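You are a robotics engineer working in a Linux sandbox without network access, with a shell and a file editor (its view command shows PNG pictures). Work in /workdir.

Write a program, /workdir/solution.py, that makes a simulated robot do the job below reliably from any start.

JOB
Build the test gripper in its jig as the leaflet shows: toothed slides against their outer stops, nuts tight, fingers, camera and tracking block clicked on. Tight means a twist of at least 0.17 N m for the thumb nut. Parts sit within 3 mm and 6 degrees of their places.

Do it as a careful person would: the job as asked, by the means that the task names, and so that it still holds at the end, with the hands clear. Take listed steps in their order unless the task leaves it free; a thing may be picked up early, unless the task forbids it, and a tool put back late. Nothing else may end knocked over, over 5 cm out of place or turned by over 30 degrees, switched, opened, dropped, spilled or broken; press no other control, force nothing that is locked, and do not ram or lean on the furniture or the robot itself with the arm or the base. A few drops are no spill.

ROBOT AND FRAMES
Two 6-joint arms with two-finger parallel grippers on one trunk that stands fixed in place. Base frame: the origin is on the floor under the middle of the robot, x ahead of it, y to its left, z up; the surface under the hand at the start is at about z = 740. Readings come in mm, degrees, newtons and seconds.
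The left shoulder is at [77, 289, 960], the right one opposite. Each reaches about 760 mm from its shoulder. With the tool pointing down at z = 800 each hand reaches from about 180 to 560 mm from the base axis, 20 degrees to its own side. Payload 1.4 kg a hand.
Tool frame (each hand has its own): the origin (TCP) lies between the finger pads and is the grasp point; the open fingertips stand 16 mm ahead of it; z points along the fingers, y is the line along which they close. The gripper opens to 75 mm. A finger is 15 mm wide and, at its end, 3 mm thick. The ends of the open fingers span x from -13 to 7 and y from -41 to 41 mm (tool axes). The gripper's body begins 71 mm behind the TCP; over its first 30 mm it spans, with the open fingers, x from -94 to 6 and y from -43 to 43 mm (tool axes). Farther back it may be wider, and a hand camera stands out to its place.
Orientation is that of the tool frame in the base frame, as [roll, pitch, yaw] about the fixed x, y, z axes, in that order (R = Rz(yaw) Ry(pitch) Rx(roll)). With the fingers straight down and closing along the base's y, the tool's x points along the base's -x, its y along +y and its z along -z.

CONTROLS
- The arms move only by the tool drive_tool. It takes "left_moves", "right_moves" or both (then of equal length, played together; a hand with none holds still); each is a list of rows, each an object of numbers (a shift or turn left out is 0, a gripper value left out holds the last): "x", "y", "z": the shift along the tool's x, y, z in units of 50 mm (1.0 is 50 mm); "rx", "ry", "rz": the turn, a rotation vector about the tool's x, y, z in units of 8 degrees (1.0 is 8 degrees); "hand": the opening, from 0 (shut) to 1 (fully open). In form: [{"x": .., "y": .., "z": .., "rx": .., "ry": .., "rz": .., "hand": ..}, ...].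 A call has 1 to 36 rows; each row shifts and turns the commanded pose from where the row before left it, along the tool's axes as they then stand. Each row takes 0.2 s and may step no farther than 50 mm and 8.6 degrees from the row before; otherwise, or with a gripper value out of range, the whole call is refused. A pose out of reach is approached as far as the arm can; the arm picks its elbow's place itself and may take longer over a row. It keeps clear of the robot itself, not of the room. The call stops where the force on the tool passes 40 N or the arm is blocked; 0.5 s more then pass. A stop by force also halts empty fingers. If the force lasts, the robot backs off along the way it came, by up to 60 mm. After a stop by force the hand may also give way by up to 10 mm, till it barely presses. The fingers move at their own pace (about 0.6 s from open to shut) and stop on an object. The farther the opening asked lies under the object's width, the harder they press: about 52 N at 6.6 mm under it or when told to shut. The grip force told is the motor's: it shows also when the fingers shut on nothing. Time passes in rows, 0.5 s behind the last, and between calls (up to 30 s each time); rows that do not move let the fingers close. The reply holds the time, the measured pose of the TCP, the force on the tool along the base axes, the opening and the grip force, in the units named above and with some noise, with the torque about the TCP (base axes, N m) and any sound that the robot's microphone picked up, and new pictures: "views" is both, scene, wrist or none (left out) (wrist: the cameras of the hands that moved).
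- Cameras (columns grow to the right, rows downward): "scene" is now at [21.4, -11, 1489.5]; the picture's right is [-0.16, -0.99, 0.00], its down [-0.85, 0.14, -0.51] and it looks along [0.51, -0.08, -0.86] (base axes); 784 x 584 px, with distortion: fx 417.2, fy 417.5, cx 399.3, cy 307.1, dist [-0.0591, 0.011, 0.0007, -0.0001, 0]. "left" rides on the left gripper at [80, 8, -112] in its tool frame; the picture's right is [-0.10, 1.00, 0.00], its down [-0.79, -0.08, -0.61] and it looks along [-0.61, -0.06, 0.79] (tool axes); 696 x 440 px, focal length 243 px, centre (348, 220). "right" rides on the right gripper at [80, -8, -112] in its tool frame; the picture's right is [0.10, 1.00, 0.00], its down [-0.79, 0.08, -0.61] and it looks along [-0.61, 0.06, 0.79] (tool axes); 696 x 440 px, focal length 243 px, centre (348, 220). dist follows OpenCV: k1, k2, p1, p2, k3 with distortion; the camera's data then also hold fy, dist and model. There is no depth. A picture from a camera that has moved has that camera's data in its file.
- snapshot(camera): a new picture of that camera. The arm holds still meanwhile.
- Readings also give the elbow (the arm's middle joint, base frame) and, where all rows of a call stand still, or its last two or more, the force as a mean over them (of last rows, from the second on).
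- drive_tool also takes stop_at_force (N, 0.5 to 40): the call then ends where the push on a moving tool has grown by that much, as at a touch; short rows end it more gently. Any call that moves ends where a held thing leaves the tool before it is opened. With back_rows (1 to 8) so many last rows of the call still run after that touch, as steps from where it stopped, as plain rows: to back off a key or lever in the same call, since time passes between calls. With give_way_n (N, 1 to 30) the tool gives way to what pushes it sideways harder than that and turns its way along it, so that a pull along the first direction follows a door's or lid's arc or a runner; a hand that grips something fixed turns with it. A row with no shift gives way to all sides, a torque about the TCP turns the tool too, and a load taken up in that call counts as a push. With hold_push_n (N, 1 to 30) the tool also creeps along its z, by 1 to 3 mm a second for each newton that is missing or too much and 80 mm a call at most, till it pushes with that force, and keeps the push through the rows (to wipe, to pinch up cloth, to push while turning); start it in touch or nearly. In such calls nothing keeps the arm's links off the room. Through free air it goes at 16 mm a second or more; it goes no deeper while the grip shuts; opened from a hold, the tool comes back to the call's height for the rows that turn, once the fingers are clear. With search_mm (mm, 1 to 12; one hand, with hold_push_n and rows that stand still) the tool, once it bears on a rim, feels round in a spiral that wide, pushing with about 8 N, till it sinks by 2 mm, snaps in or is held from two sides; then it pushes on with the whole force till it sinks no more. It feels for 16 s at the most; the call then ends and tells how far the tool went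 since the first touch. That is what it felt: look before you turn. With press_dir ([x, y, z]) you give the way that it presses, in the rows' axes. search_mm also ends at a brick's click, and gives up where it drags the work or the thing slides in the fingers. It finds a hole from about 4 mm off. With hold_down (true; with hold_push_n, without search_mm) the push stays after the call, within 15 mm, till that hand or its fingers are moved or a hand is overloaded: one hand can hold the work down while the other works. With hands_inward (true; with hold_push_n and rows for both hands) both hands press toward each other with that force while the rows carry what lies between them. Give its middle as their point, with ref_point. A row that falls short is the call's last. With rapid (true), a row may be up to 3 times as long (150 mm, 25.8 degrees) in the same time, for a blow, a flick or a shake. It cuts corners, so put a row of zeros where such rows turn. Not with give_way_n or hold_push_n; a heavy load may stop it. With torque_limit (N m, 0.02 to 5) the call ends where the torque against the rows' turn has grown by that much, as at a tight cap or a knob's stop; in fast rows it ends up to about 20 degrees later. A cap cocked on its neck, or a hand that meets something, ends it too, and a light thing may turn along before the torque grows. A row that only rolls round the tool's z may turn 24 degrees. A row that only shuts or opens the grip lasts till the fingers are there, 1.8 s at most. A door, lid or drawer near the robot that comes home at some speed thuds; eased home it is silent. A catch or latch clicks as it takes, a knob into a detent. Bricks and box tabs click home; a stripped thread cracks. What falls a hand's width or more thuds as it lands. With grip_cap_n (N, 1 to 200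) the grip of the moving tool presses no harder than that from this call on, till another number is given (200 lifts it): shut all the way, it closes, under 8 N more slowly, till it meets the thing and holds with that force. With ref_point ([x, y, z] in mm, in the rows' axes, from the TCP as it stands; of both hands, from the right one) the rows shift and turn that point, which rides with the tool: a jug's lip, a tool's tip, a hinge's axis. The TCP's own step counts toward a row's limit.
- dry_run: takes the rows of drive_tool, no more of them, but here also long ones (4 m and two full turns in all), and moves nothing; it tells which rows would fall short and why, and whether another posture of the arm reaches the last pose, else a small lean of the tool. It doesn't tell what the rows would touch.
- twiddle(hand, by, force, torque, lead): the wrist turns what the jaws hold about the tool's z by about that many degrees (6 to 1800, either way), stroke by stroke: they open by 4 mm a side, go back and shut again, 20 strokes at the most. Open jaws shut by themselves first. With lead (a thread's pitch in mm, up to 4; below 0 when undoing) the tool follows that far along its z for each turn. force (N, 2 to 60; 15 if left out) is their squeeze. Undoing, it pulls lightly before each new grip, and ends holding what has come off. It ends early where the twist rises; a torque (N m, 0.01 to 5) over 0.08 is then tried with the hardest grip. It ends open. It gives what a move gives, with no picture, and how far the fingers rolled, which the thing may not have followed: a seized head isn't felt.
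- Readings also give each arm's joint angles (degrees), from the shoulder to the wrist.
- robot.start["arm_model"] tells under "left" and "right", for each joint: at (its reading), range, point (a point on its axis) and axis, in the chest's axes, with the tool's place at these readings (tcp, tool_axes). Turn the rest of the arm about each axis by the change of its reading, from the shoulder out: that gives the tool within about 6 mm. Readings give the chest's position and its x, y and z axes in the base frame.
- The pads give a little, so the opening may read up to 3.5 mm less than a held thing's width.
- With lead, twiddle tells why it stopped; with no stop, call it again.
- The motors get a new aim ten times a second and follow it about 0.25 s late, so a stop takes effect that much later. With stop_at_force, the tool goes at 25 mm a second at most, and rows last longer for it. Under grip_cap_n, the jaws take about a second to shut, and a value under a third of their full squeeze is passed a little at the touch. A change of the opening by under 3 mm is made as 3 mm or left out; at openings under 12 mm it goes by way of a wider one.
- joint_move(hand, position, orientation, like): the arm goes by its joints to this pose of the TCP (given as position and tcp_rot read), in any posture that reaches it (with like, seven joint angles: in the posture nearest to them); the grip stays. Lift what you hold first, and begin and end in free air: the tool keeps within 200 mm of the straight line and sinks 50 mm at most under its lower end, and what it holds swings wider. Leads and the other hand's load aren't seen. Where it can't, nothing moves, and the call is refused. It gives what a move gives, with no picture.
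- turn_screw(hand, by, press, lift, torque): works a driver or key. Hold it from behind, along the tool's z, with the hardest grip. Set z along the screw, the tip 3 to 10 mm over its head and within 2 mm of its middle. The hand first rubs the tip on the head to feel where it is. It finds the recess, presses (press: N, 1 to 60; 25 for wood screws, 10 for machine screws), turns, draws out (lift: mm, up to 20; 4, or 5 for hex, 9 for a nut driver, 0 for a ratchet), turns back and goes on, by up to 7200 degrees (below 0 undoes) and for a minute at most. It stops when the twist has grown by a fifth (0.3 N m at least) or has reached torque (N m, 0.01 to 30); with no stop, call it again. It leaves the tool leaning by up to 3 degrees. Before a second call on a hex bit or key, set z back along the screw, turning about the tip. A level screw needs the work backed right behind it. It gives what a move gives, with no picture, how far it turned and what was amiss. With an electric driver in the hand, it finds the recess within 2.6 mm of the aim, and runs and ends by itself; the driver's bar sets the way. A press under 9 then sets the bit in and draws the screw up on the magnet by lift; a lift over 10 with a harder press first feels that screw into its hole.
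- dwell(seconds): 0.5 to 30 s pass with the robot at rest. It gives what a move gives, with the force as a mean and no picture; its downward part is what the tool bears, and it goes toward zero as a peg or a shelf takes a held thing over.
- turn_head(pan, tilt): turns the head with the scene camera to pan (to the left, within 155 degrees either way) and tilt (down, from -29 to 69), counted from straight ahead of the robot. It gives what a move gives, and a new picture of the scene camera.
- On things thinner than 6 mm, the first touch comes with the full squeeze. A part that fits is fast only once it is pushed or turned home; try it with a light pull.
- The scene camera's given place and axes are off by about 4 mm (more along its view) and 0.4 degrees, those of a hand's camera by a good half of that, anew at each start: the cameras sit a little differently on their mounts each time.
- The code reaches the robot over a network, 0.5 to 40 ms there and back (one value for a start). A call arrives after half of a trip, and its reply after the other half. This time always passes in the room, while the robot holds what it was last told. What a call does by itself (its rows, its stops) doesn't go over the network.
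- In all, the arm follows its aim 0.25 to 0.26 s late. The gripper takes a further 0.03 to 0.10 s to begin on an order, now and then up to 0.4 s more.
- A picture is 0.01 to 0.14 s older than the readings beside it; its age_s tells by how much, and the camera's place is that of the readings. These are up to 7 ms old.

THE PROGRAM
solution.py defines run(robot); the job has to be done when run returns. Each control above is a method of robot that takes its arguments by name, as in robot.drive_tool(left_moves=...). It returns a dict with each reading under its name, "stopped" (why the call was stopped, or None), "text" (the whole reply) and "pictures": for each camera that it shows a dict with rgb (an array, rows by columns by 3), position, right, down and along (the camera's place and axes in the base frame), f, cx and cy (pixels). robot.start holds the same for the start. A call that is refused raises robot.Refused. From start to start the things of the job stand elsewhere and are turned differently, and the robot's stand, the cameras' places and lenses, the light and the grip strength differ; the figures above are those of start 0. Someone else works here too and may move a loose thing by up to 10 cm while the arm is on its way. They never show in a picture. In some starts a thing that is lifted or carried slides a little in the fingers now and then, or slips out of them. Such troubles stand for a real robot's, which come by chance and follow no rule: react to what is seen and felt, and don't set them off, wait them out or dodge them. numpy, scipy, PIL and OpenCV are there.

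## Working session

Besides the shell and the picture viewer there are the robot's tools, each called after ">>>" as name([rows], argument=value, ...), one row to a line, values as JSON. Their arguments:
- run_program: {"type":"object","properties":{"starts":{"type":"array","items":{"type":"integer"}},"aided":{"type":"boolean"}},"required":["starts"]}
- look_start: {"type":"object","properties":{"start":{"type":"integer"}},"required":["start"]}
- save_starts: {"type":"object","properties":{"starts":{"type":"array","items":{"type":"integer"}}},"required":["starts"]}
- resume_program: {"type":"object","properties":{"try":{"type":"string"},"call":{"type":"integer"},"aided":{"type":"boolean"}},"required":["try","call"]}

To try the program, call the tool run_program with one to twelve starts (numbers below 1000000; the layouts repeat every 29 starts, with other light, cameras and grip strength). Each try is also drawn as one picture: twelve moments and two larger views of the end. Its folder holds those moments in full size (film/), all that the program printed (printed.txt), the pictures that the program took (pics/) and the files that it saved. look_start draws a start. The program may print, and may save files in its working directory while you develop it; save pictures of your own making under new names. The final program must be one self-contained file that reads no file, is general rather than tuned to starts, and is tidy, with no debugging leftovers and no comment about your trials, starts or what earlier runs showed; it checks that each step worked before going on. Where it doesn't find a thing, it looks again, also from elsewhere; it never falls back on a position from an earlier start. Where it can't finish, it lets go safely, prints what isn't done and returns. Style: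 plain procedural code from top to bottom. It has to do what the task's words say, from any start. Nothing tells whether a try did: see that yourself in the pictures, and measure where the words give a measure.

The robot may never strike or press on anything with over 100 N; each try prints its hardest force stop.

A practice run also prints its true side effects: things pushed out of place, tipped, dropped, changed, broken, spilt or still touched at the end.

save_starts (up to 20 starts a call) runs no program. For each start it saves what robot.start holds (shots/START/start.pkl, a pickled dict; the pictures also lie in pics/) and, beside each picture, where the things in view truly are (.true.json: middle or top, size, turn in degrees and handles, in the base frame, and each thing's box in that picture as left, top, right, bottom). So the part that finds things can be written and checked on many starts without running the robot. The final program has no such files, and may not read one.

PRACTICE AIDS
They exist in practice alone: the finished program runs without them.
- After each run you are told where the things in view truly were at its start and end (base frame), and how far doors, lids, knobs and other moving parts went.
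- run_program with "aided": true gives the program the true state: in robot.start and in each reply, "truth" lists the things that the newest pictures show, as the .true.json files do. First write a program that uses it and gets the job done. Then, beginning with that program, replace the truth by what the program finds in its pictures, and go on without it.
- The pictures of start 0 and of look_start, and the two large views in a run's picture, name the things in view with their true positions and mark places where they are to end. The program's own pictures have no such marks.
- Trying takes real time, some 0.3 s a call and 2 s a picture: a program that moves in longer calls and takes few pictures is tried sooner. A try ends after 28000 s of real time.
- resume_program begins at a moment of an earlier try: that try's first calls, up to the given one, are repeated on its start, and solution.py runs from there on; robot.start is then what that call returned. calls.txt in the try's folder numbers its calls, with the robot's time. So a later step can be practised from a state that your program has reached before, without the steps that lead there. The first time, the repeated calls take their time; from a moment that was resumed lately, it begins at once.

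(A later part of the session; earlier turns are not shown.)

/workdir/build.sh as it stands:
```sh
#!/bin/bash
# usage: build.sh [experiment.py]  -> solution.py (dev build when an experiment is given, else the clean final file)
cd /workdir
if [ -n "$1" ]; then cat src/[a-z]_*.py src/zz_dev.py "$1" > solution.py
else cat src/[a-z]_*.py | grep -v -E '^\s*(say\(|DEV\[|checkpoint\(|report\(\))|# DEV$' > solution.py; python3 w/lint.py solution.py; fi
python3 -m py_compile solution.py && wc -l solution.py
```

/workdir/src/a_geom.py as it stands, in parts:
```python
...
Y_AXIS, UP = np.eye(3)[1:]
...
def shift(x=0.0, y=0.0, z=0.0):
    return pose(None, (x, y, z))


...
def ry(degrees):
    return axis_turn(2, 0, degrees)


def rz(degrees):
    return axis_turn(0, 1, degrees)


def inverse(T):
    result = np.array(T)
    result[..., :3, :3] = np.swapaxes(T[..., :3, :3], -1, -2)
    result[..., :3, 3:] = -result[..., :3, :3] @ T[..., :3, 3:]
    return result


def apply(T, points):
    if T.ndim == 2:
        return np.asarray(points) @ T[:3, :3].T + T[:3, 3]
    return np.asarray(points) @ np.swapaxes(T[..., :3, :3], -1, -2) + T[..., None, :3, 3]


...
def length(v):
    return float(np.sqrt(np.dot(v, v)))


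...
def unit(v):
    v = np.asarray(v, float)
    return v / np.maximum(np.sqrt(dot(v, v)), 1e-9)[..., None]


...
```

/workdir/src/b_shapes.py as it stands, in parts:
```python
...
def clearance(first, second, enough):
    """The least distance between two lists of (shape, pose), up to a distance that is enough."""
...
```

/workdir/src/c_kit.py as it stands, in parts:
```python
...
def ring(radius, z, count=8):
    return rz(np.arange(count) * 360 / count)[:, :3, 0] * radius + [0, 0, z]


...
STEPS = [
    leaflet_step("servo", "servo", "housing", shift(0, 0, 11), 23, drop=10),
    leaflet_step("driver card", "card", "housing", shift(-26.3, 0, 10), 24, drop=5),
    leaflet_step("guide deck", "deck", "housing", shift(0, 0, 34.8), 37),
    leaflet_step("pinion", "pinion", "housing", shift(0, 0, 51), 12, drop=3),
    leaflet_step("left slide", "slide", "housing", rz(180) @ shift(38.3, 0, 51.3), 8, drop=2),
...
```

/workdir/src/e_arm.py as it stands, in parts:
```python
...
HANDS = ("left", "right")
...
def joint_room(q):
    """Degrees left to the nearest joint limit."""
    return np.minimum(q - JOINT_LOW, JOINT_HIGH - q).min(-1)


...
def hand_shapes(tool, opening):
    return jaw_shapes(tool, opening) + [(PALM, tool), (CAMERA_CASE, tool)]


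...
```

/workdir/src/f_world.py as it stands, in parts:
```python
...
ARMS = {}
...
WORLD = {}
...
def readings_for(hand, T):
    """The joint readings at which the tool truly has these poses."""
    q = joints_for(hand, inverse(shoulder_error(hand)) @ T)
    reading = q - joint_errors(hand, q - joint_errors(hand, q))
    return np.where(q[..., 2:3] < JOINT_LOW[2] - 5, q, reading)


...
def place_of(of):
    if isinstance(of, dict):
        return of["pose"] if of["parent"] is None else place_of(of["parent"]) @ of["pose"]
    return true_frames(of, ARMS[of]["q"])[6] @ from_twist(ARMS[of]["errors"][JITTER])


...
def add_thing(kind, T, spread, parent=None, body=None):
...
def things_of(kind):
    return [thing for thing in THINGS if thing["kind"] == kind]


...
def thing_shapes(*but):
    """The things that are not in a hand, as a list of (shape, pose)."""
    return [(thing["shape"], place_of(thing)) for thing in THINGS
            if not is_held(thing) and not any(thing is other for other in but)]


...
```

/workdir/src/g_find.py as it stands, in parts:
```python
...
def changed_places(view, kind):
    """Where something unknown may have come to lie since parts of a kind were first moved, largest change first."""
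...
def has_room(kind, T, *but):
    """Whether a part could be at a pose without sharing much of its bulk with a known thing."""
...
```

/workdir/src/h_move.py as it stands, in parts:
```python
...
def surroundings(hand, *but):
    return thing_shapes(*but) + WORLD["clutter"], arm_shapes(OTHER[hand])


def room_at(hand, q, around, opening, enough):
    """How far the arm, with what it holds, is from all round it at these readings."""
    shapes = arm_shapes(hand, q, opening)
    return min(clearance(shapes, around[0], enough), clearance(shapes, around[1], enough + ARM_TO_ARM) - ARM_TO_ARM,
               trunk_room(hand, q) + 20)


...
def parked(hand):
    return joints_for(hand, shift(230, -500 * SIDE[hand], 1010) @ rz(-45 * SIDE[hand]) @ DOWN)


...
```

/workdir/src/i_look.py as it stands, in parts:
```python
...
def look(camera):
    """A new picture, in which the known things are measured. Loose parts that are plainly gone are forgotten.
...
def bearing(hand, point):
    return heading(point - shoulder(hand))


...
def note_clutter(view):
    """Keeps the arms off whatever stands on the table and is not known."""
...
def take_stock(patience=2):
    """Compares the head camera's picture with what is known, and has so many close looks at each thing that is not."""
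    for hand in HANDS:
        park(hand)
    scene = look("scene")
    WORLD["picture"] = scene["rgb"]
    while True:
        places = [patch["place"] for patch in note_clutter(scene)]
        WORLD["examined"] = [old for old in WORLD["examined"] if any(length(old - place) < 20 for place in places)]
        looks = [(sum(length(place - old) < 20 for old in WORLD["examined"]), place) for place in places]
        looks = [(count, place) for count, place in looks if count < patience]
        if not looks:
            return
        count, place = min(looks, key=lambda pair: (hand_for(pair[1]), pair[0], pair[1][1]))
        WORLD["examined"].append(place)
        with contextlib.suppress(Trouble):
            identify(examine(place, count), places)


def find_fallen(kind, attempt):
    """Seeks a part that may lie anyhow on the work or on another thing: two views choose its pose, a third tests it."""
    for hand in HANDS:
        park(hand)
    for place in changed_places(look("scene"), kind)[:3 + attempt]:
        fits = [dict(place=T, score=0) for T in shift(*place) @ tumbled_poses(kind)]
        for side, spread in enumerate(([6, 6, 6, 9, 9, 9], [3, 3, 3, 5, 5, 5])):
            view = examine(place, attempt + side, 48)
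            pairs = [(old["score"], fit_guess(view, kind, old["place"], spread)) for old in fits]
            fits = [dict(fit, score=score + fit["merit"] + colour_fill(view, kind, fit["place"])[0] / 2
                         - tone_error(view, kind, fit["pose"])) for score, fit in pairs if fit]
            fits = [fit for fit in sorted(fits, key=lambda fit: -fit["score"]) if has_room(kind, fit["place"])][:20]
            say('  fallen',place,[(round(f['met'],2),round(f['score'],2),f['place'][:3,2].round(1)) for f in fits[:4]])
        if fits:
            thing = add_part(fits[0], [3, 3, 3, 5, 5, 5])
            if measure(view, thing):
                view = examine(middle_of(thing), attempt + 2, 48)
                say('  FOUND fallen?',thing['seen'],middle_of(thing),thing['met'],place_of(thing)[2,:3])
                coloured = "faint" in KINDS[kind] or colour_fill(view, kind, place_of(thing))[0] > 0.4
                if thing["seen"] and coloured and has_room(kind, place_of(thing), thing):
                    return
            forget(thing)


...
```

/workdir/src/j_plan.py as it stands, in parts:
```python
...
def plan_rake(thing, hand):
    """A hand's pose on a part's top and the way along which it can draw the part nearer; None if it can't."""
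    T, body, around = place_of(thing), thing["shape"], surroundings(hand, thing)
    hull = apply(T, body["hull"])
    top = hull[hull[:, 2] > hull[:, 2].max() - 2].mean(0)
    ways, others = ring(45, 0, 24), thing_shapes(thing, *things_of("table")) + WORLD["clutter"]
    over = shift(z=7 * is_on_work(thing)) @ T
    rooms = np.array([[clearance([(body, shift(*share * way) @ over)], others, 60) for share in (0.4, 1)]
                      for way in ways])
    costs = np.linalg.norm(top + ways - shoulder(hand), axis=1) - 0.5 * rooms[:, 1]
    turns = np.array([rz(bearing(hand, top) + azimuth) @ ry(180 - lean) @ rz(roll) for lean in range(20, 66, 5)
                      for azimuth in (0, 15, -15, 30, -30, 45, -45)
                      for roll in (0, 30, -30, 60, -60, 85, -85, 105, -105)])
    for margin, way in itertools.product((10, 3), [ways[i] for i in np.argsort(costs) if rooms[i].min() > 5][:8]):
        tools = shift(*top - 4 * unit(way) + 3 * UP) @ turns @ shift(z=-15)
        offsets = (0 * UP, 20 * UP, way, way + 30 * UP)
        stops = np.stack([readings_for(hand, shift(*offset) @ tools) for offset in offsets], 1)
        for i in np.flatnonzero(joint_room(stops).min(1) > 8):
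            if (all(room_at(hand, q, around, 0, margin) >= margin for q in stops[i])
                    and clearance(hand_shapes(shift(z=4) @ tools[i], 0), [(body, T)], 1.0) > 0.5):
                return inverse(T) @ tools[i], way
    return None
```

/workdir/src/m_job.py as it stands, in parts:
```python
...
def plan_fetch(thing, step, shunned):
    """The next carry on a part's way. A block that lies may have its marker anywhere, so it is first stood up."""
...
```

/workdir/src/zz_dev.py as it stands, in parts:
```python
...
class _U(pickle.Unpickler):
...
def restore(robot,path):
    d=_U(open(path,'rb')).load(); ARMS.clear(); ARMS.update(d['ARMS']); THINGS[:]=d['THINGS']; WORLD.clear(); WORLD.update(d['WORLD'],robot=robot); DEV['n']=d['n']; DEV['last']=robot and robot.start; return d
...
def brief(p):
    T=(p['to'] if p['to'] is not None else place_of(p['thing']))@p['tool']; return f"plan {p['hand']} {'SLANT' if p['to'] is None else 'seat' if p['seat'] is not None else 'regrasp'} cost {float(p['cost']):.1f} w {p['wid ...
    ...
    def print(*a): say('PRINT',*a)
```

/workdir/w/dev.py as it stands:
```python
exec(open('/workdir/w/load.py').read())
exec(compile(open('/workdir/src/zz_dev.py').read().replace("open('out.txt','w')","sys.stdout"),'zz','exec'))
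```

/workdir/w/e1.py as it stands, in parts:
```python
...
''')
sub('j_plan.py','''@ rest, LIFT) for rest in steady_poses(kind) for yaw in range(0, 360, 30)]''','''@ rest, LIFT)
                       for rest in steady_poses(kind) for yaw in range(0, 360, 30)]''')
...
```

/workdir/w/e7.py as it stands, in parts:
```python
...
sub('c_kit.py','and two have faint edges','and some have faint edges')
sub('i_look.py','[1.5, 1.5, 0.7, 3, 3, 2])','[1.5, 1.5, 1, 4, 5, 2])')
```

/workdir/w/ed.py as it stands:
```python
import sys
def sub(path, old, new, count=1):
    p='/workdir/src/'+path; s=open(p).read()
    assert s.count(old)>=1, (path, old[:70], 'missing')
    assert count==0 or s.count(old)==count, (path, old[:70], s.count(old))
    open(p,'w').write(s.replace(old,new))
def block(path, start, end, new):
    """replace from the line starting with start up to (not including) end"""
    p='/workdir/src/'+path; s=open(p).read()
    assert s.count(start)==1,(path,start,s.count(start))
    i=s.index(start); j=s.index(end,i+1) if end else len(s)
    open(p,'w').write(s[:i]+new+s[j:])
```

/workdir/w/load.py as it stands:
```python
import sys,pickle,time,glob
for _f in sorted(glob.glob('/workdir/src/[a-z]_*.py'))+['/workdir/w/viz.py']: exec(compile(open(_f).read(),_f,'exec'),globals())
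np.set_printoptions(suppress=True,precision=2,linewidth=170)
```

>>> resume_program(try="063_start127", call=872)

```text
start 127: the program ran to its end; ended at 2369 s after 123 calls; force stops 0; side effects: none; picture: runs/066_start127/film.png
truly, at the start (base frame, mm): servo motor middle [414.0, 273.0, 766.0], turned -104.0 degrees; driver card middle [565.0, -214.0, 762.0], turned -90.0 degrees; guide deck middle [335.0, 138.0, 752.0], turned -1.0 degrees; brass pinion middle [348.0, 280.0, 749.0], turned 106.0 degrees; toothed slide middle [377.0, -131.0, 753.0], turned -156.0 degrees; toothed slide middle [351.0, -249.0, 753.0], turned -67.0 degrees; slotted cover middle [553.0, 193.0, 748.0], turned -125.0 degrees; rubber fingertip middle [402.0, -218.0, 749.0], turned -5.0 degrees; rubber fingertip middle [661.0, -173.0, 749.0], turned -158.0 degrees; thumb nut middle [344.0, -8.0, 748.0], turned 50.0 degrees; gripper finger middle [490.0, -205.0, 748.0], turned 157.0 degrees; thumb nut middle [313.0, -67.0, 748.0], turned -89.0 degrees; gripper finger middle [609.0, -419.0, 748.0], turned -7.0 degrees; wrist camera middle [461.0, -314.0, 752.0], turned -72.0 degrees; tracking block middle [445.0, 198.0, 752.0], turned -135.0 degrees; gripper housing middle [495.0, -20.0, 779.0], turned -90.0 degrees
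truly, at the end (base frame, mm): guide deck middle [494.0, -20.0, 786.0], turned 90.0 degrees; brass pinion middle [494.0, -20.0, 800.0], turned 179.0 degrees; toothed slide middle [503.0, -4.0, 804.0], turned 90.0 degrees; toothed slide middle [487.0, -37.0, 804.0], turned -90.0 degrees; slotted cover middle [495.0, -20.0, 807.0], turned -90.0 degrees; rubber fingertip middle [511.0, 3.0, 811.0], turned -4.0 degrees; rubber fingertip middle [661.0, -173.0, 749.0], turned -158.0 degrees; thumb nut middle [533.0, -20.0, 812.0], turned -17.0 degrees; gripper finger middle [495.0, -56.0, 832.0], turned -90.0 degrees; thumb nut middle [457.0, -20.0, 812.0], turned -95.0 degrees; gripper finger middle [495.0, 15.0, 832.0], turned 90.0 degrees; wrist camera middle [495.0, -90.0, 789.0], turned 90.0 degrees; tracking block middle [495.0, 50.0, 786.0], turned -90.0 degrees; gripper housing middle [495.0, -20.0, 779.0], turned -90.0 degrees; gripper leaflet middle [782.0, 97.0, 873.0], turned -102.0 degrees; tennis ball middle [584.0, 431.0, 777.0], turned -61.0 degrees
```

```bash
cd /workdir; grep -a -E 'FOUND|plan |PRINT|RAKE|pulled|width|DONE|Error|set down|search seat|Trouble' runs/066_start127/out.txt | cut -c1-170
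```

```text
[862 t1778 r985] PRINT Trouble: resumed.
[873 t1802 r997]   search seat (0.4058558514822069, (0.012345679012345678, 0.81), array([ 2.24,  3.33, -2.61, -0.31,  0.1 ,  1.7 ]))
[881 t1836 r1028]   FOUND fallen? False [504.13  -5.61 850.98] 0.2964439214948997 [0.61 0.67 0.42]
[888 t1873 r1058]   FOUND fallen? True [512.03   2.55 811.69] 0.7525146989529259 [1.   0.02 0.04]
[888 t1873 r1196] PRINT Trouble: no way was found to take the left fingertip.
[894 t1914 r1209]   search seat (0.4886173560478304, (0.0, 1.0), array([ 2.76,  4.25,  0.61,  0.08, -0.76, -0.07]))
[902 t1946 r1239]   FOUND fallen? False [477.38 -11.39 854.31] 0.16227881780525405 [0.37 0.39 0.84]
[909 t1979 r1265]   FOUND fallen? True [513.96   0.53 814.57] 0.5322918693930799 [0.54 0.07 0.84]
[909 t1979 r1423] PRINT Trouble: no way was found to take the left fingertip.
[915 t2020 r1435]   search seat (0.42897978767326217, (0.0, 0.7833333333333333), array([-1.88,  3.21, -2.66,  2.25, -1.1 , -1.52]))
[923 t2057 r1468]   FOUND fallen? False [494.   -10.87 856.59] 0.2252911208765552 [-0.02 -0.97 -0.24]
[930 t2091 r1499]   FOUND fallen? True [512.43   2.1  811.19] 0.7117161990060453 [ 1.    0.   -0.02]
[930 t2091 r1644] PRINT Trouble: no way was found to take the left fingertip.
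[936 t2132 r1657]   search seat (0.43070544711609055, (0.014925373134328358, 0.8933333333333333), array([ 1.82,  5.18, -1.32,  0.02,  0.29,  1.28]))
[947 t2199 r1719] PRINT Trouble: the left camera found no place to look from.
[952 t2208 r1725]   search seat (0.4770996850300301, (0.0, 0.9933333333333333), array([ 2.76,  4.26,  0.49,  0.16, -0.93, -0.27]))
[965 t2266 r1779]   FOUND fallen? True [512.74   2.39 808.89] 0.5433120182492286 [ 0.99 -0.   -0.11]
[965 t2266 r1909] PRINT Trouble: no way was found to take the left fingertip.
[971 t2308 r1922]   search seat (0.49166425603481, (0.0, 0.7366666666666667), array([-1.97,  2.3 , -3.  ,  3.79, -1.27, -3.21]))
[983 t2369 r1982]   FOUND fallen? True [512.34   2.05 811.53] 0.7546816809364906 [1.   0.01 0.06]
[983 t2369 r2126] PRINT Trouble: no way was found to take the left fingertip.
    raise Trouble("too many tries have failed")
<run_path>.Trouble: too many tries have failed
```

```bash
cd /workdir; cat > w/rk127.py <<'EOF'
exec(open('/workdir/w/dev.py').read())
def setup(d,s,vd,n,kind='tip'):
    restore(None,f'/workdir/runs/{d}/ck_s{s}.pkl')
    v=pickle.load(open(f'/workdir/runs/{vd}/v{n:04d}.pkl','rb'))
    H=[T for k,T in v['things'] if k=='housing'][0]
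    Ts=[inverse(H)@T for k,T in v['things'] if k==kind]
    T=min([T for T in Ts if abs(T[1,3])>3 or T[2,2]<0.98],key=lambda T:length(T[:2,3]))
    t=add_thing(kind,place_of(WORLD['housing'])@T,[1]*6); print('in housing',apply(T,t['shape']['centre']),T[2,:3])
    for h in HANDS: ARMS[h]['q']=parked(h)
    return t
if __name__=='__main__':
    t=setup('063_start127',13,'066_start127',888)
    T,body=place_of(t),t['shape']; ways, others = ring(45, 0, 24), thing_shapes(t, *things_of("table")) + WORLD["clutter"]
    over=shift(z=7)@T
    print(np.array([[clearance([(body, shift(*share * way) @ over)], others, 60) for share in (0.15,0.4, 1)] for way in ways]).T.round(0))
    for h in HANDS:
        t0=time.time(); print(h,plan_rake(t,h),time.time()-t0)
EOF
python3 w/rk127.py
```

```text
in housing [-23.46  16.38  72.03] [1.   0.02 0.04]
[[ 3.  4.  4.  3.  1. -1. -2. -4. -5. -6. -6. -6. -6. -5. -3. -2. -1. -1. -1.  0.  2.  2.  1.  2.]
 [-3.  2.  5.  7.  4. -0. -5. -7. -6. -5. -5. -8. -6. -4. -4. -4. -3. -3. -3. -3. -6. -6. -6. -5.]
 [ 7. 17. 15.  9.  8.  7.  7.  4.  2.  1.  4.  5.  2. -6. -6. -3. -3. -3. -1. -1. -6. -6. -5. -2.]]
left None 3.1883180141448975
right None 3.1463382244110107
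```

```bash
cd /workdir; cat > w/rk127b.py <<'EOF'
exec(open('/workdir/w/rk127.py').read().split("if __name__")[0])
t=setup('063_start127',13,'066_start127',888)
T,body=place_of(t),t['shape']; hull = apply(T, body["hull"]); top = hull[hull[:, 2] > hull[:, 2].max() - 2].mean(0)
way=ring(45,0,24)[3]
for hand in HANDS:
    around=surroundings(hand,t); res=[]
    P=[(az,lean,roll) for lean in range(0,66,10) for az in range(-90,91,15) for roll in range(-180,180,30)]
    turns=np.array([rz(bearing(hand, top) + az) @ ry(180 - lean) @ rz(roll) for az,lean,roll in P])
    tools = shift(*top - 4 * unit(way) + 3 * UP) @ turns @ shift(z=-15)
    stops = np.stack([readings_for(hand, shift(*o) @ tools) for o in (0 * UP, 20 * UP, way, way + 30 * UP)], 1)
    ok=np.flatnonzero(joint_room(stops).min(1) > 8)
    for i in ok: res.append((min(room_at(hand,q,around,0,10) for q in stops[i]),[round(room_at(hand,q,around,0,10),1) for q in stops[i]],P[i],round(clearance(hand_shapes(shift(z=4) @ tools[i], 0), [(body, T)], 1.0),1)))
    print(hand,len(ok))
    for r in sorted(res,key=lambda r:-r[0])[:6]: print('  ',r[1:])
EOF
python3 w/rk127b.py
```

```text
in housing [-23.46  16.38  72.03] [1.   0.02 0.04]
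left 339
   ([-0.7, -0.6, 10, 10], (-60, 50, -150), -0.1)
   ([-0.7, -0.8, 6.6, 10], (60, 30, 30), 1.0)
   ([-0.9, -0.5, 10, 10], (-60, 50, -30), 0.8)
   ([-0.8, -1.1, 10, 10], (-60, 40, -30), 1.0)
   ([-0.5, -1.1, 10, 10], (-60, 60, -60), 1.0)
   ([-1.1, -0.8, 10, 10], (-60, 60, -90), 1.0)
right 256
   ([1.9, 2.0, 10, 10], (45, 40, 30), 0.6)
   ([4.2, 1.7, 10, 10], (30, 30, 30), 1.0)
   ([3.6, 0.8, 10, 10], (15, 30, 30), 1.0)
   ([1.8, 0.3, 9.3, 10], (60, 60, 90), 1.0)
   ([3.0, 0.1, 10, 10], (30, 30, 60), 1.0)
   ([1.9, -0.4, 9.2, 10], (0, 30, 30), 1.0)
```

```bash
cd /workdir/w; python3 - <<'EOF'
from ed import *
sub('j_plan.py','''    for margin, way in itertools.product((10, 3), [ways[i] for i in np.argsort(costs) if rooms[i].min() > 5][:8]):
        tools = shift(*top - 4 * unit(way) + 3 * UP) @ turns @ shift(z=-15)
''','''    free_ways = [ways[i] for i in np.argsort(costs) if rooms[i].min() > 4][:8]
    for (margin, ahead), way in itertools.product(((10, -4), (3, -4), (2, 2)), free_ways):
        tools = shift(*top + ahead * unit(way) + 3 * UP) @ turns @ shift(z=-15)
''')
EOF
cd ..; cat > w/rk2.py <<'EOF'
exec(open('/workdir/w/rk127.py').read().split("if __name__")[0])
for a in (('063_start127',13,'066_start127',888),('063_start130',13,'063_start130',1207),('063_start131',13,'063_start131',1902),('062_start114',13,'062_start114',966)):
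    try: t=setup(*a)
    except Exception as e: print(a,e); continue
    for h in HANDS:
        t0=time.time(); p=plan_rake(t,h); print(a[0],h,p and (p[1],readings_for(h,place_of(t)@p[0])),round(time.time()-t0))
EOF
python3 w/rk2.py
```

```text
in housing [-23.46  16.38  72.03] [1.   0.02 0.04]
063_start127 left None 15
063_start127 right (array([22.5 , 38.97,  0.  ]), array([ 26.58,  49.98,  69.59,  32.5 ,  61.73, -16.23])) 5
in housing [-17.64  -3.33  76.86] [0.88 0.19 0.44]
063_start130 left None 0
063_start130 right None 0
in housing [-17.19  18.89  75.95] [-0.87  0.49  0.03]
063_start131 left None 5
063_start131 right None 3
('062_start114', 13, '062_start114', 966) [Errno 2] No such file or directory: '/workdir/runs/062_start114/v0966.pkl'
```

```bash
cd /workdir; cat > w/rk3.py <<'EOF'
exec(open('/workdir/w/rk127.py').read().split("if __name__")[0])
a=[('063_start130',13,'063_start130',1207),('063_start131',13,'063_start131',1902)][int(sys.argv[1])]
t=setup(*a); t0=time.time(); p=plan_fetch(t,STEPS[13],[]); print(a[0],p and brief(p),round(time.time()-t0))
EOF
python3 w/rk3.py 0 & python3 w/rk3.py 1; wait;  python3 w/v.py 63_130 housing 60 1203 1205 1207 raw; cp w/a.png w/b.png; ls runs/063_start131/v189*.pkl runs/063_start131/v190*.pkl | xargs -n1 basename | tr '\n' ' '; python3 w/v.py 63_131 housing 60 1898 1900 1902 raw; python3 -c "
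from PIL import Image
I=[Image.open(f'w/{k}.png') for k in 'ba']; c=Image.new('RGB',(1500,1000))
for i,a in enumerate(I): c.paste(a,(0,500*i))
c.resize((1050,700)).save('w/a.png')"
```

```text
in housing [-17.64  -3.33  76.86] [0.88 0.19 0.44]
063_start130 plan left SLANT cost 14.9 w 22 40 None grip [ 0.  0. 10.] tcp [-2.26  0.46 17.81] lean 68 q [  6.  60.  67.  43.  21. -77.] 31
in housing [-17.19  18.89  75.95] [-0.87  0.49  0.03]
063_start131 None 138
v1890.pkl v1892.pkl v1894.pkl v1896.pkl v1898.pkl v1900.pkl v1902.pkl v1904.pkl v1906.pkl v1908.pkl 
```

View /workdir/w/a.png

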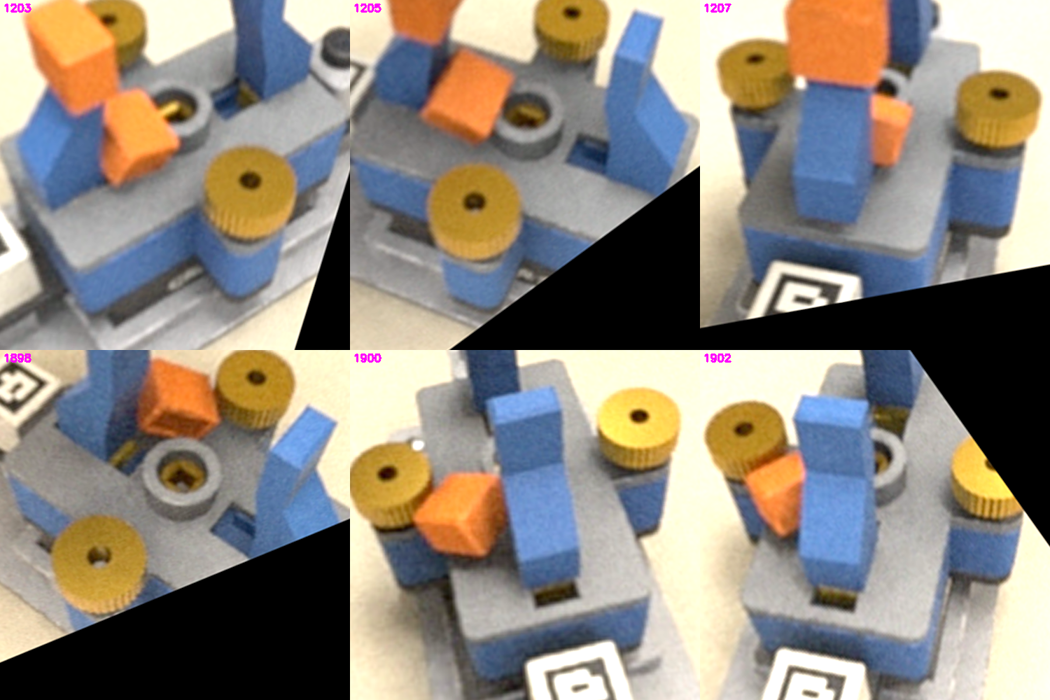

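```bash
cd /workdir; ./build.sh x/_r.py
```

```text
2968 solution.py
```

>>> resume_program(try="063_start127", call=872)

```text
start 127: the program ran to its end; ended at 2285 s after 101 calls; force stops 0; side effects: none; picture: runs/067_start127/film.png
truly, at the start (base frame, mm): servo motor middle [414.0, 273.0, 766.0], turned -104.0 degrees; driver card middle [565.0, -214.0, 762.0], turned -90.0 degrees; guide deck middle [335.0, 138.0, 752.0], turned -1.0 degrees; brass pinion middle [348.0, 280.0, 749.0], turned 106.0 degrees; toothed slide middle [377.0, -131.0, 753.0], turned -156.0 degrees; toothed slide middle [351.0, -249.0, 753.0], turned -67.0 degrees; slotted cover middle [553.0, 193.0, 748.0], turned -125.0 degrees; rubber fingertip middle [402.0, -218.0, 749.0], turned -5.0 degrees; rubber fingertip middle [661.0, -173.0, 749.0], turned -158.0 degrees; thumb nut middle [344.0, -8.0, 748.0], turned 50.0 degrees; gripper finger middle [490.0, -205.0, 748.0], turned 157.0 degrees; thumb nut middle [313.0, -67.0, 748.0], turned -89.0 degrees; gripper finger middle [609.0, -419.0, 748.0], turned -7.0 degrees; wrist camera middle [461.0, -314.0, 752.0], turned -72.0 degrees; tracking block middle [445.0, 198.0, 752.0], turned -135.0 degrees; gripper housing middle [495.0, -20.0, 779.0], turned -90.0 degrees
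truly, at the end (base frame, mm): guide deck middle [494.0, -20.0, 786.0], turned 90.0 degrees; brass pinion middle [494.0, -20.0, 800.0], turned 179.0 degrees; toothed slide middle [487.0, -37.0, 804.0], turned -90.0 degrees; slotted cover middle [495.0, -20.0, 807.0], turned -90.0 degrees; rubber fingertip middle [511.0, 3.0, 811.0], turned -4.0 degrees; rubber fingertip middle [661.0, -173.0, 749.0], turned -158.0 degrees; thumb nut middle [533.0, -20.0, 812.0], turned -17.0 degrees; gripper finger middle [495.0, -56.0, 832.0], turned -90.0 degrees; thumb nut middle [457.0, -20.0, 812.0], turned -95.0 degrees; gripper finger middle [495.0, 15.0, 832.0], turned 90.0 degrees; wrist camera middle [495.0, -90.0, 789.0], turned 90.0 degrees; tracking block middle [495.0, 50.0, 786.0], turned -90.0 degrees; gripper housing middle [495.0, -20.0, 779.0], turned -90.0 degrees; gripper leaflet middle [782.0, 97.0, 873.0], turned -102.0 degrees; tennis ball middle [584.0, 431.0, 777.0], turned -61.0 degrees; small grey dish middle [584.0, 431.0, 750.0], turned -61.0 degrees
```

```bash
cd /workdir; grep -a -E 'FOUND|plan |PRINT|RAKE|pulled|width|DONE|Error|set down|Trouble|recognise|  slide ' runs/067_start127/out.txt | cut -c1-170
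```

```text
[862 t1778 r1] PRINT Trouble: resumed.
[881 t1836 r46]   FOUND fallen? None [504.17  -6.09 851.09] 0.3567770477334655 [0.63 0.66 0.41]
[888 t1875 r79]   FOUND fallen? True [515.75   1.51 811.05] 0.5045850129055574 [0.45 0.11 0.88]
[888 t1875 r208] PRINT Trouble: no way was found to take the left fingertip.
[894 t1915 r351] PRINT Trouble: no way was found to take the left fingertip.
[913 t2022 r421]   FOUND fallen? True [512.47   2.3  811.45] 0.7583252370844206 [1.   0.   0.06]
[913 t2022 r592] PRINT Trouble: no way was found to take the left fingertip.
[927 t2097 r638]   FOUND fallen? False [505.15  -6.1  849.48] 0.4055349141800861 [0.62 0.67 0.4 ]
[934 t2136 r669]   FOUND fallen? True [512.06   2.59 811.81] 0.7562903937120236 [ 1.   -0.    0.03]
[934 t2136 r843] PRINT Trouble: no way was found to take the left fingertip.
[948 t2210 r885]   FOUND fallen? False [477.14 -11.48 854.37] 0.12352973176392021 [0.37 0.4  0.84]
[955 t2243 r912]   FOUND fallen? True [514.25   0.2  811.89] 0.5109158159790254 [-0.59 -0.78 -0.22]
[955 t2243 r1059] PRINT Trouble: no way was found to take the left fingertip.
[961 t2285 r1214] PRINT Trouble: no way was found to take the left fingertip.
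    raise Trouble("too many tries have failed")
<run_path>.Trouble: too many tries have failed
```

```bash
cd /workdir/w; python3 - <<'EOF'
from ed import *
sub('i_look.py','''    for place in changed_places(look("scene"), kind)[:3 + attempt]:
''','''    scene = look("scene")
    for place in changed_places(scene, kind)[:3 + attempt]:
''')
sub('i_look.py','''                if thing["seen"] and coloured and has_room(kind, place_of(thing), thing):
                    return
''','''                if thing["seen"] and coloured and has_room(kind, place_of(thing), thing):
                    note_clutter(scene)
                    return
''')
EOF
cd ..; ./build.sh x/_r.py
```

```text
2970 solution.py
```

>>> resume_program(try="063_start127", call=872)

```text
start 127: the program ran to its end; ended at 3194 s after 612 calls; force stops 0; side effects: none; picture: runs/068_start127/film.png
truly, at the start (base frame, mm): servo motor middle [414.0, 273.0, 766.0], turned -104.0 degrees; driver card middle [565.0, -214.0, 762.0], turned -90.0 degrees; guide deck middle [335.0, 138.0, 752.0], turned -1.0 degrees; brass pinion middle [348.0, 280.0, 749.0], turned 106.0 degrees; toothed slide middle [377.0, -131.0, 753.0], turned -156.0 degrees; toothed slide middle [351.0, -249.0, 753.0], turned -67.0 degrees; slotted cover middle [553.0, 193.0, 748.0], turned -125.0 degrees; rubber fingertip middle [402.0, -218.0, 749.0], turned -5.0 degrees; rubber fingertip middle [661.0, -173.0, 749.0], turned -158.0 degrees; thumb nut middle [344.0, -8.0, 748.0], turned 50.0 degrees; gripper finger middle [490.0, -205.0, 748.0], turned 157.0 degrees; thumb nut middle [313.0, -67.0, 748.0], turned -89.0 degrees; gripper finger middle [609.0, -419.0, 748.0], turned -7.0 degrees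; wrist camera middle [461.0, -314.0, 752.0], turned -72.0 degrees; tracking block middle [445.0, 198.0, 752.0], turned -135.0 degrees; gripper housing middle [495.0, -20.0, 779.0], turned -90.0 degrees
truly, at the end (base frame, mm): guide deck middle [495.0, -20.0, 786.0], turned 90.0 degrees; brass pinion middle [495.0, -20.0, 800.0], turned -179.0 degrees; toothed slide middle [503.0, -2.0, 804.0], turned 90.0 degrees; toothed slide middle [487.0, -37.0, 804.0], turned -90.0 degrees; slotted cover middle [496.0, -20.0, 807.0], turned -90.0 degrees; rubber fingertip middle [495.0, -50.0, 853.0], turned 90.0 degrees; rubber fingertip middle [495.0, 9.0, 853.0], turned -90.0 degrees; thumb nut middle [533.0, -20.0, 812.0], turned -16.0 degrees; gripper finger middle [495.0, -56.0, 832.0], turned -90.0 degrees; thumb nut middle [457.0, -20.0, 812.0], turned -95.0 degrees; gripper finger middle [495.0, 17.0, 832.0], turned 90.0 degrees; wrist camera middle [495.0, -90.0, 789.0], turned 90.0 degrees; tracking block middle [495.0, 50.0, 786.0], turned -90.0 degrees; tennis ball middle [584.0, 431.0, 777.0], turned -61.0 degrees; small grey dish middle [584.0, 431.0, 750.0], turned -61.0 degrees
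```

```bash
cd /workdir; grep -a -E 'FOUND|plan |PRINT|RAKE|pulled|width|DONE|Error|set down|Trouble|recognise|  slide ' runs/068_start127/out.txt | cut -c1-170
```

```text
[862 t1778 r2] PRINT Trouble: resumed.
[881 t1830 r38]   FOUND fallen? None [504.17  -5.71 850.87] 0.3733301726794476 [0.63 0.67 0.4 ]
[888 t1863 r62]   FOUND fallen? True [512.08   2.48 811.69] 0.8037487120406683 [1.   0.03 0.03]
[888 t1863 r193] PRINT Trouble: no way was found to take the left fingertip.
[907 t1960 r259]   FOUND fallen? True [514.25   0.65 814.18] 0.4652169269700227 [0.54 0.11 0.84]
[907 t1960 r400] RAKE tip [514.25   0.65 814.18] left [22.5  38.97  0.  ] [26.85 54.21 58.6  46.61 79.73 50.67]
[922 t2023 r429]   recognise [589. 427. 750.] 8747 [1 3] -> None 3.0
[922 t2023 r429] left fingertip plan right seat cost 44.0 w 22 40 40 grip [ 0.  0. 10.] tcp [-10.15   0.    19.76] lean 40 q [ 28.  44.  74.  35.  54. -55.]
[933 t2047 r440]   width 20.2 22 58.1
[951 t2070 r469] DONE left fingertip
[965 t2133 r531]   FOUND fallen? None [514.48   8.47 825.8 ] 0.35059947204986863 [0.76 0.13 0.63]
[967 t2138 r533] PRINT Trouble: the right fingertip was not found.
[984 t2210 r595]   FOUND fallen? True [516.91  15.89 816.42] 0.8204399430113473 [-0.   -1.   -0.08]
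[984 t2210 r747] RAKE tip [516.91  15.89 816.42] left [ 43.47 -11.65   0.  ] [ 22.63  38.22  98.84  -0.84  49.35 -38.44]
[994 t2267 r776]   recognise [660.  43. 750.] 409 [4] -> ('tip', array([-0.,  0., -1.])) 0.9
[994 t2267 r781] right fingertip plan left SLANT cost 22.9 w 22 40 None grip [ 0.  0. 10.] tcp [-12.06   2.56   0.7 ] lean 55 q [ 16.  72.  53.   8.  52. -35.]
[1002 t2288 r790]   width 21.2 22 58.3
[1014 t2307 r821] right fingertip plan right seat cost 40.9 w 22 40 40 grip [ 0.  0. 10.] tcp [ 8.3   0.   -1.37] lean 35 q [ 63.  53.  94.  32. 124. -85.]
[1023 t2345 r835]   width 20.2 22 57.5
[1032 t2358 r845]   set down None [-0.24  0.69 -0.29 -0.06  0.48  0.04]
[1036 t2370 r851]   recognise [372.   1. 750.] 512 [4] -> ('tip', array([ 1., -0., -0.])) 0.8
[1036 t2370 r851] right fingertip plan right seat cost 48.4 w 22 40 40 grip [ 0.  0. 10.] tcp [12.87 -0.   15.7 ] lean 60 q [ 15.  38.  95.  18.  32. -60.]
[1045 t2391 r860]   width 19.9 22 58.6
[1134 t2502 r1048] PRINT Trouble: the right fingertip does not go in.
[1146 t2529 r1067]   recognise [375.  -1. 750.] 487 [4] -> ('tip', array([ 1.,  0., -0.])) 0.8
[1150 t2536 r1072] right fingertip plan right seat cost 72.8 w 22 40 40 grip [ 0.  0. 10.] tcp [12.87 -0.   15.7 ] lean 60 q [ 15.  38.  94.  18.  32. -60.]
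[1158 t2554 r1080]   width 19.9 22 57.3
[1247 t2666 r1264] PRINT Trouble: the right fingertip does not go in.
[1259 t2694 r1282]   recognise [376.  -0. 750.] 488 [4] -> ('tip', array([1., 0., 0.])) 0.8
[1271 t2736 r1318]   FOUND fallen? True [708.86  48.26 789.54] 0.4667613899899639 [ 0.1 -1.  -0. ]
[1278 t2779 r1353]   FOUND fallen? True [688.15 -60.33 776.61] 0.5004105249018116 [-0.   -0.89  0.45]
[1284 t2812 r1382]   FOUND fallen? True [719.01 -54.61 843.26] 0.49332968537540106 [ 0.03 -0.21  0.98]
[1291 t2848 r1411]   FOUND fallen? True [731.32  47.49 847.47] 0.460651582021634 [0.46 0.14 0.88]
[1298 t2881 r1440]   FOUND fallen? True [376.8   -0.13 747.17] 0.6533436049017688 [-1.   -0.02 -0.07]
[1298 t2881 r1455] right fingertip plan right SLANT cost 7.0 w 22 34 None grip [ 0.  0. 10.] tcp [-13.82  -0.     7.29] lean 1 q [39. 47. 91. 40. 89. 98.]
[1306 t2912 r1468]   width 20.4 22 57.5
[1319 t2939 r1488]   recognise [374.   1. 750.] 490 [4] -> ('tip', array([ 1., -0.,  0.])) 0.9
[1319 t2939 r1490] right fingertip plan left seat cost 67.7 w 22 40 40 grip [ 0.  0. 10.] tcp [14.  -0.   8.5] lean 90 q [ 23.  56. 104. -75.  23.   2.]
[1325 t2954 r1496]   width 19.9 22 57.9
[1412 t3066 r1703] PRINT Trouble: the right fingertip does not go in.
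[1424 t3094 r1722]   recognise [376.   0. 750.] 510 [4] -> ('tip', array([ 1., -0.,  0.])) 0.8
[1429 t3105 r1730] right fingertip plan right seat cost 95.3 w 22 40 40 grip [ 0.  0. 10.] tcp [12.87 -0.   15.7 ] lean 60 q [ 15.  38.  94.  19.  32. -61.]
[1435 t3121 r1737]   width 20.2 22 58.2
[1451 t3142 r1764] DONE right fingertip
[1454 t3152 r1768]   slide True [-1.12 -0.06  0.39 -0.3  -0.08  0.32]
[1454 t3152 r1768] left slide plan left seat cost 31.0 w 16.0 34.0 34.0 grip [-9.  0. 44.] tcp [-5.7  -0.   46.71] lean 30 q [ 31.  48.  66.  45.  66. -55.]
[1468 t3180 r1789]   slide True [ 0.11 -0.06  0.39 -0.3  -0.08  0.32]
[1471 t3190 r1792]   slide True [ 0.46 -0.06  0.65  0.18 -0.16 -0.  ]
```

```bash
cd /workdir; awk '/^\[1036 /{f=1} /^\[1075 /{f=0} f' runs/068_start127/out.txt | grep -a -v 'look' | cut -c1-150 | head -24; awk '/^\[1429 /{f=1} /^\[1452 /{f=0} f' runs/068_start127/out.txt | grep -a -v 'look' | cut -c1-150; ls runs/068_start127/v10[345]*.pkl runs/068_start127/v14[234]*.pkl | xargs -n1 basename | tr '\n' ' '
```

```text
[1036 t2370 r851]   recognise [372.   1. 750.] 512 [4] -> ('tip', array([ 1., -0., -0.])) 0.8
[1036 t2370 r851] right fingertip plan right seat cost 48.4 w 22 40 40 grip [ 0.  0. 10.] tcp [12.87 -0.   15.7 ] lean 60 q [ 15.  38.  95.  18.  32. 
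[1042 t2386 r858]   at grasp: miss [ 0.7   0.83  0.88 -0.23 -0.08  0.26] lag [ 0.14 -0.39 -0.24  0.37 -0.38  0.3 ]
[1044 t2389 r860]   at grasp: miss [ 0.63  0.49  0.41 -0.02  0.31 -0.14] lag [ 0.15 -0.34 -0.23  0.38 -0.19  0.33]
[1045 t2391 r860]   width 19.9 22 58.6
[1047 t2393 r862]   in hand True [-0.11  0.05  0.46  0.14  0.47 -0.01] [0.54 0.32 0.26 0.87 1.06 1.06]
[1052 t2402 r869]   hover [0. 0.] [ 0.1  -0.63 18.86  0.23  0.25  0.16] [ 0.05 -0.21 -0.14  0.4   0.05 -0.06]
[1054 t2404 r872]   dip [-0.84  0.94 16.16  0.72  0.68  0.15]
[1056 t2407 r879]   nudged 1 [-1.74  0.92 16.09  0.54  1.2   0.11]
[1058 t2410 r882]   hover [0. 0.] [-0.55  0.42 20.82  0.06  0.01  0.07] [ 0.09 -0.3  -0.16  0.32  0.11  0.  ]
[1060 t2411 r885]   dip [-0.82  1.08 16.1   0.43  0.55  0.06]
[1062 t2415 r893]   nudged 1 [-1.63  1.37 16.02  0.39  1.37 -0.02]
[1064 t2417 r897]   hover [ 0.07 -1.5 ] [ 1.69 -0.28 20.55 -0.01 -0.24  0.1 ] [ 0.11 -0.41 -0.14  0.42  0.24 -0.07]
[1066 t2419 r900]   dip [ 1.34  1.04 16.11  0.48  1.14  0.15]
[1068 t2422 r908]   nudged 1 [ 1.56  1.22 16.17  0.31  1.35  0.12]
[1070 t2425 r911]   hover [-0.07  1.5 ] [-2.05  0.85 20.05 -0.16  0.16  0.07] [ 0.1  -0.28 -0.27  0.39  0.1  -0.01]
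[1072 t2427 r913]   hover [-0.07  1.5 ] [-1.27  0.31 20.25  0.07 -0.   -0.02] [ 0.1  -0.3  -0.27  0.35  0.13  0.03]
[1074 t2428 r916]   dip [-1.35  0.94 16.04  0.56  0.45  0.  ]
[1076 t2432 r923]   nudged 1 [-1.92  0.82 15.99  0.54  1.5   0.13]
[1078 t2434 r926]   hover [-1.2  -0.06] [ 0.22 -2.46 19.64 -0.57 -0.23  0.04] [ 0.12 -0.24 -0.4   0.63  0.2   0.09]
[1080 t2437 r928]   hover [-1.2  -0.06] [ 0.24 -1.72 19.95 -0.1  -0.15  0.02] [ 0.13 -0.28 -0.41  0.77  0.29  0.08]
[1082 t2438 r930]   dip [-0.43 -0.33 16.16  0.63  1.03  0.12]
[1084 t2442 r939]   nudged 1 [-1.32 -0.59 16.02  0.36  1.64  0.29]
[1086 t2444 r942]   hover [1.2  0.06] [-0.51  1.03 20.53  0.    0.    0.05] [ 0.11 -0.37 -0.31  0.6   0.31  0.14]
[1429 t3105 r1729]   search seat (0.5511462801474685, (0.0, 1.0), array([ 4.52, -4.86,  1.65,  0.4 , -0.11,  0.12]))
[1429 t3105 r1729]   seated? None [ -41.09 -114.89  -96.95   23.42  -87.65   23.19]
[1429 t3105 r1730] right fingertip plan right seat cost 95.3 w 22 40 40 grip [ 0.  0. 10.] tcp [12.87 -0.   15.7 ] lean 60 q [ 15.  38.  94.  19.  32.
[1434 t3119 r1736]   at grasp: miss [-0.37  0.59 -0.29 -0.38  0.01  0.11] lag [ 0.07 -0.19 -0.68  0.67 -0.46  0.21]
[1435 t3121 r1737]   width 20.2 22 58.2
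[1437 t3123 r1739]   in hand True [ 1.41  0.02  0.95  0.05  0.63 -0.01] [0.69 0.31 0.27 0.86 1.08 1.06]
[1442 t3133 r1747]   hover [0. 0.] [ 0.17  0.36 20.16 -0.22 -0.14  0.19] [ 0.15 -0.32 -0.39  0.81  0.27 -0.07]
[1444 t3134 r1749]   dip [-1.7   0.52 14.41  0.33  0.95 -0.03]
[1446 t3138 r1758]   nudged 1 [ 1.2  -0.92  3.88 -0.63  0.05  0.04]
[1448 t3139 r1761]   pushed 0 [0.01 0.37 0.13 0.06 0.57 0.02] [ 0.7 -0.9  0.3]
[1451 t3142 r1764]   seated? True [-0.37 -0.34  0.27  0.3   2.9  -0.34]
[1451 t3142 r1764] DONE right fingertip
[1454 t3152 r1768]   slide True [-1.12 -0.06  0.39 -0.3  -0.08  0.32]
[1454 t3152 r1768] left slide plan left seat cost 31.0 w 16.0 34.0 34.0 grip [-9.  0. 44.] tcp [-5.7  -0.   46.71] lean 30 q [ 31.  48.  66.  45.  66.
[1459 t3163 r1773]   at grasp: miss [-1.9   0.05 -1.19 -0.15 -0.27  0.36] lag [-0.18 -0.54  0.2  -0.01 -0.41 -0.12]
[1461 t3167 r1775]   at grasp: miss [-0.57 -0.51 -0.67  0.12  0.08  0.31] lag [-0.12 -0.51 -0.02  0.26 -0.36 -0.3 ]
[1468 t3180 r1789]   slide True [ 0.11 -0.06  0.39 -0.3  -0.08  0.32]
[1471 t3190 r1792]   slide True [ 0.46 -0.06  0.65  0.18 -0.16 -0.  ]
[1472 t3194 r1794] END
v1032.pkl v1034.pkl v1036.pkl v1040.pkl v1042.pkl v1044.pkl v1047.pkl v1050.pkl v1052.pkl v1054.pkl v1056.pkl v1058.pkl v1420.pkl v1422.pkl v1424.pkl v1427.pkl v1429.pkl v1432.pkl v1434.pkl v1437.pkl v1440.pkl v1442.pkl v1444.pkl v1446.pkl v1448.pkl 
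```

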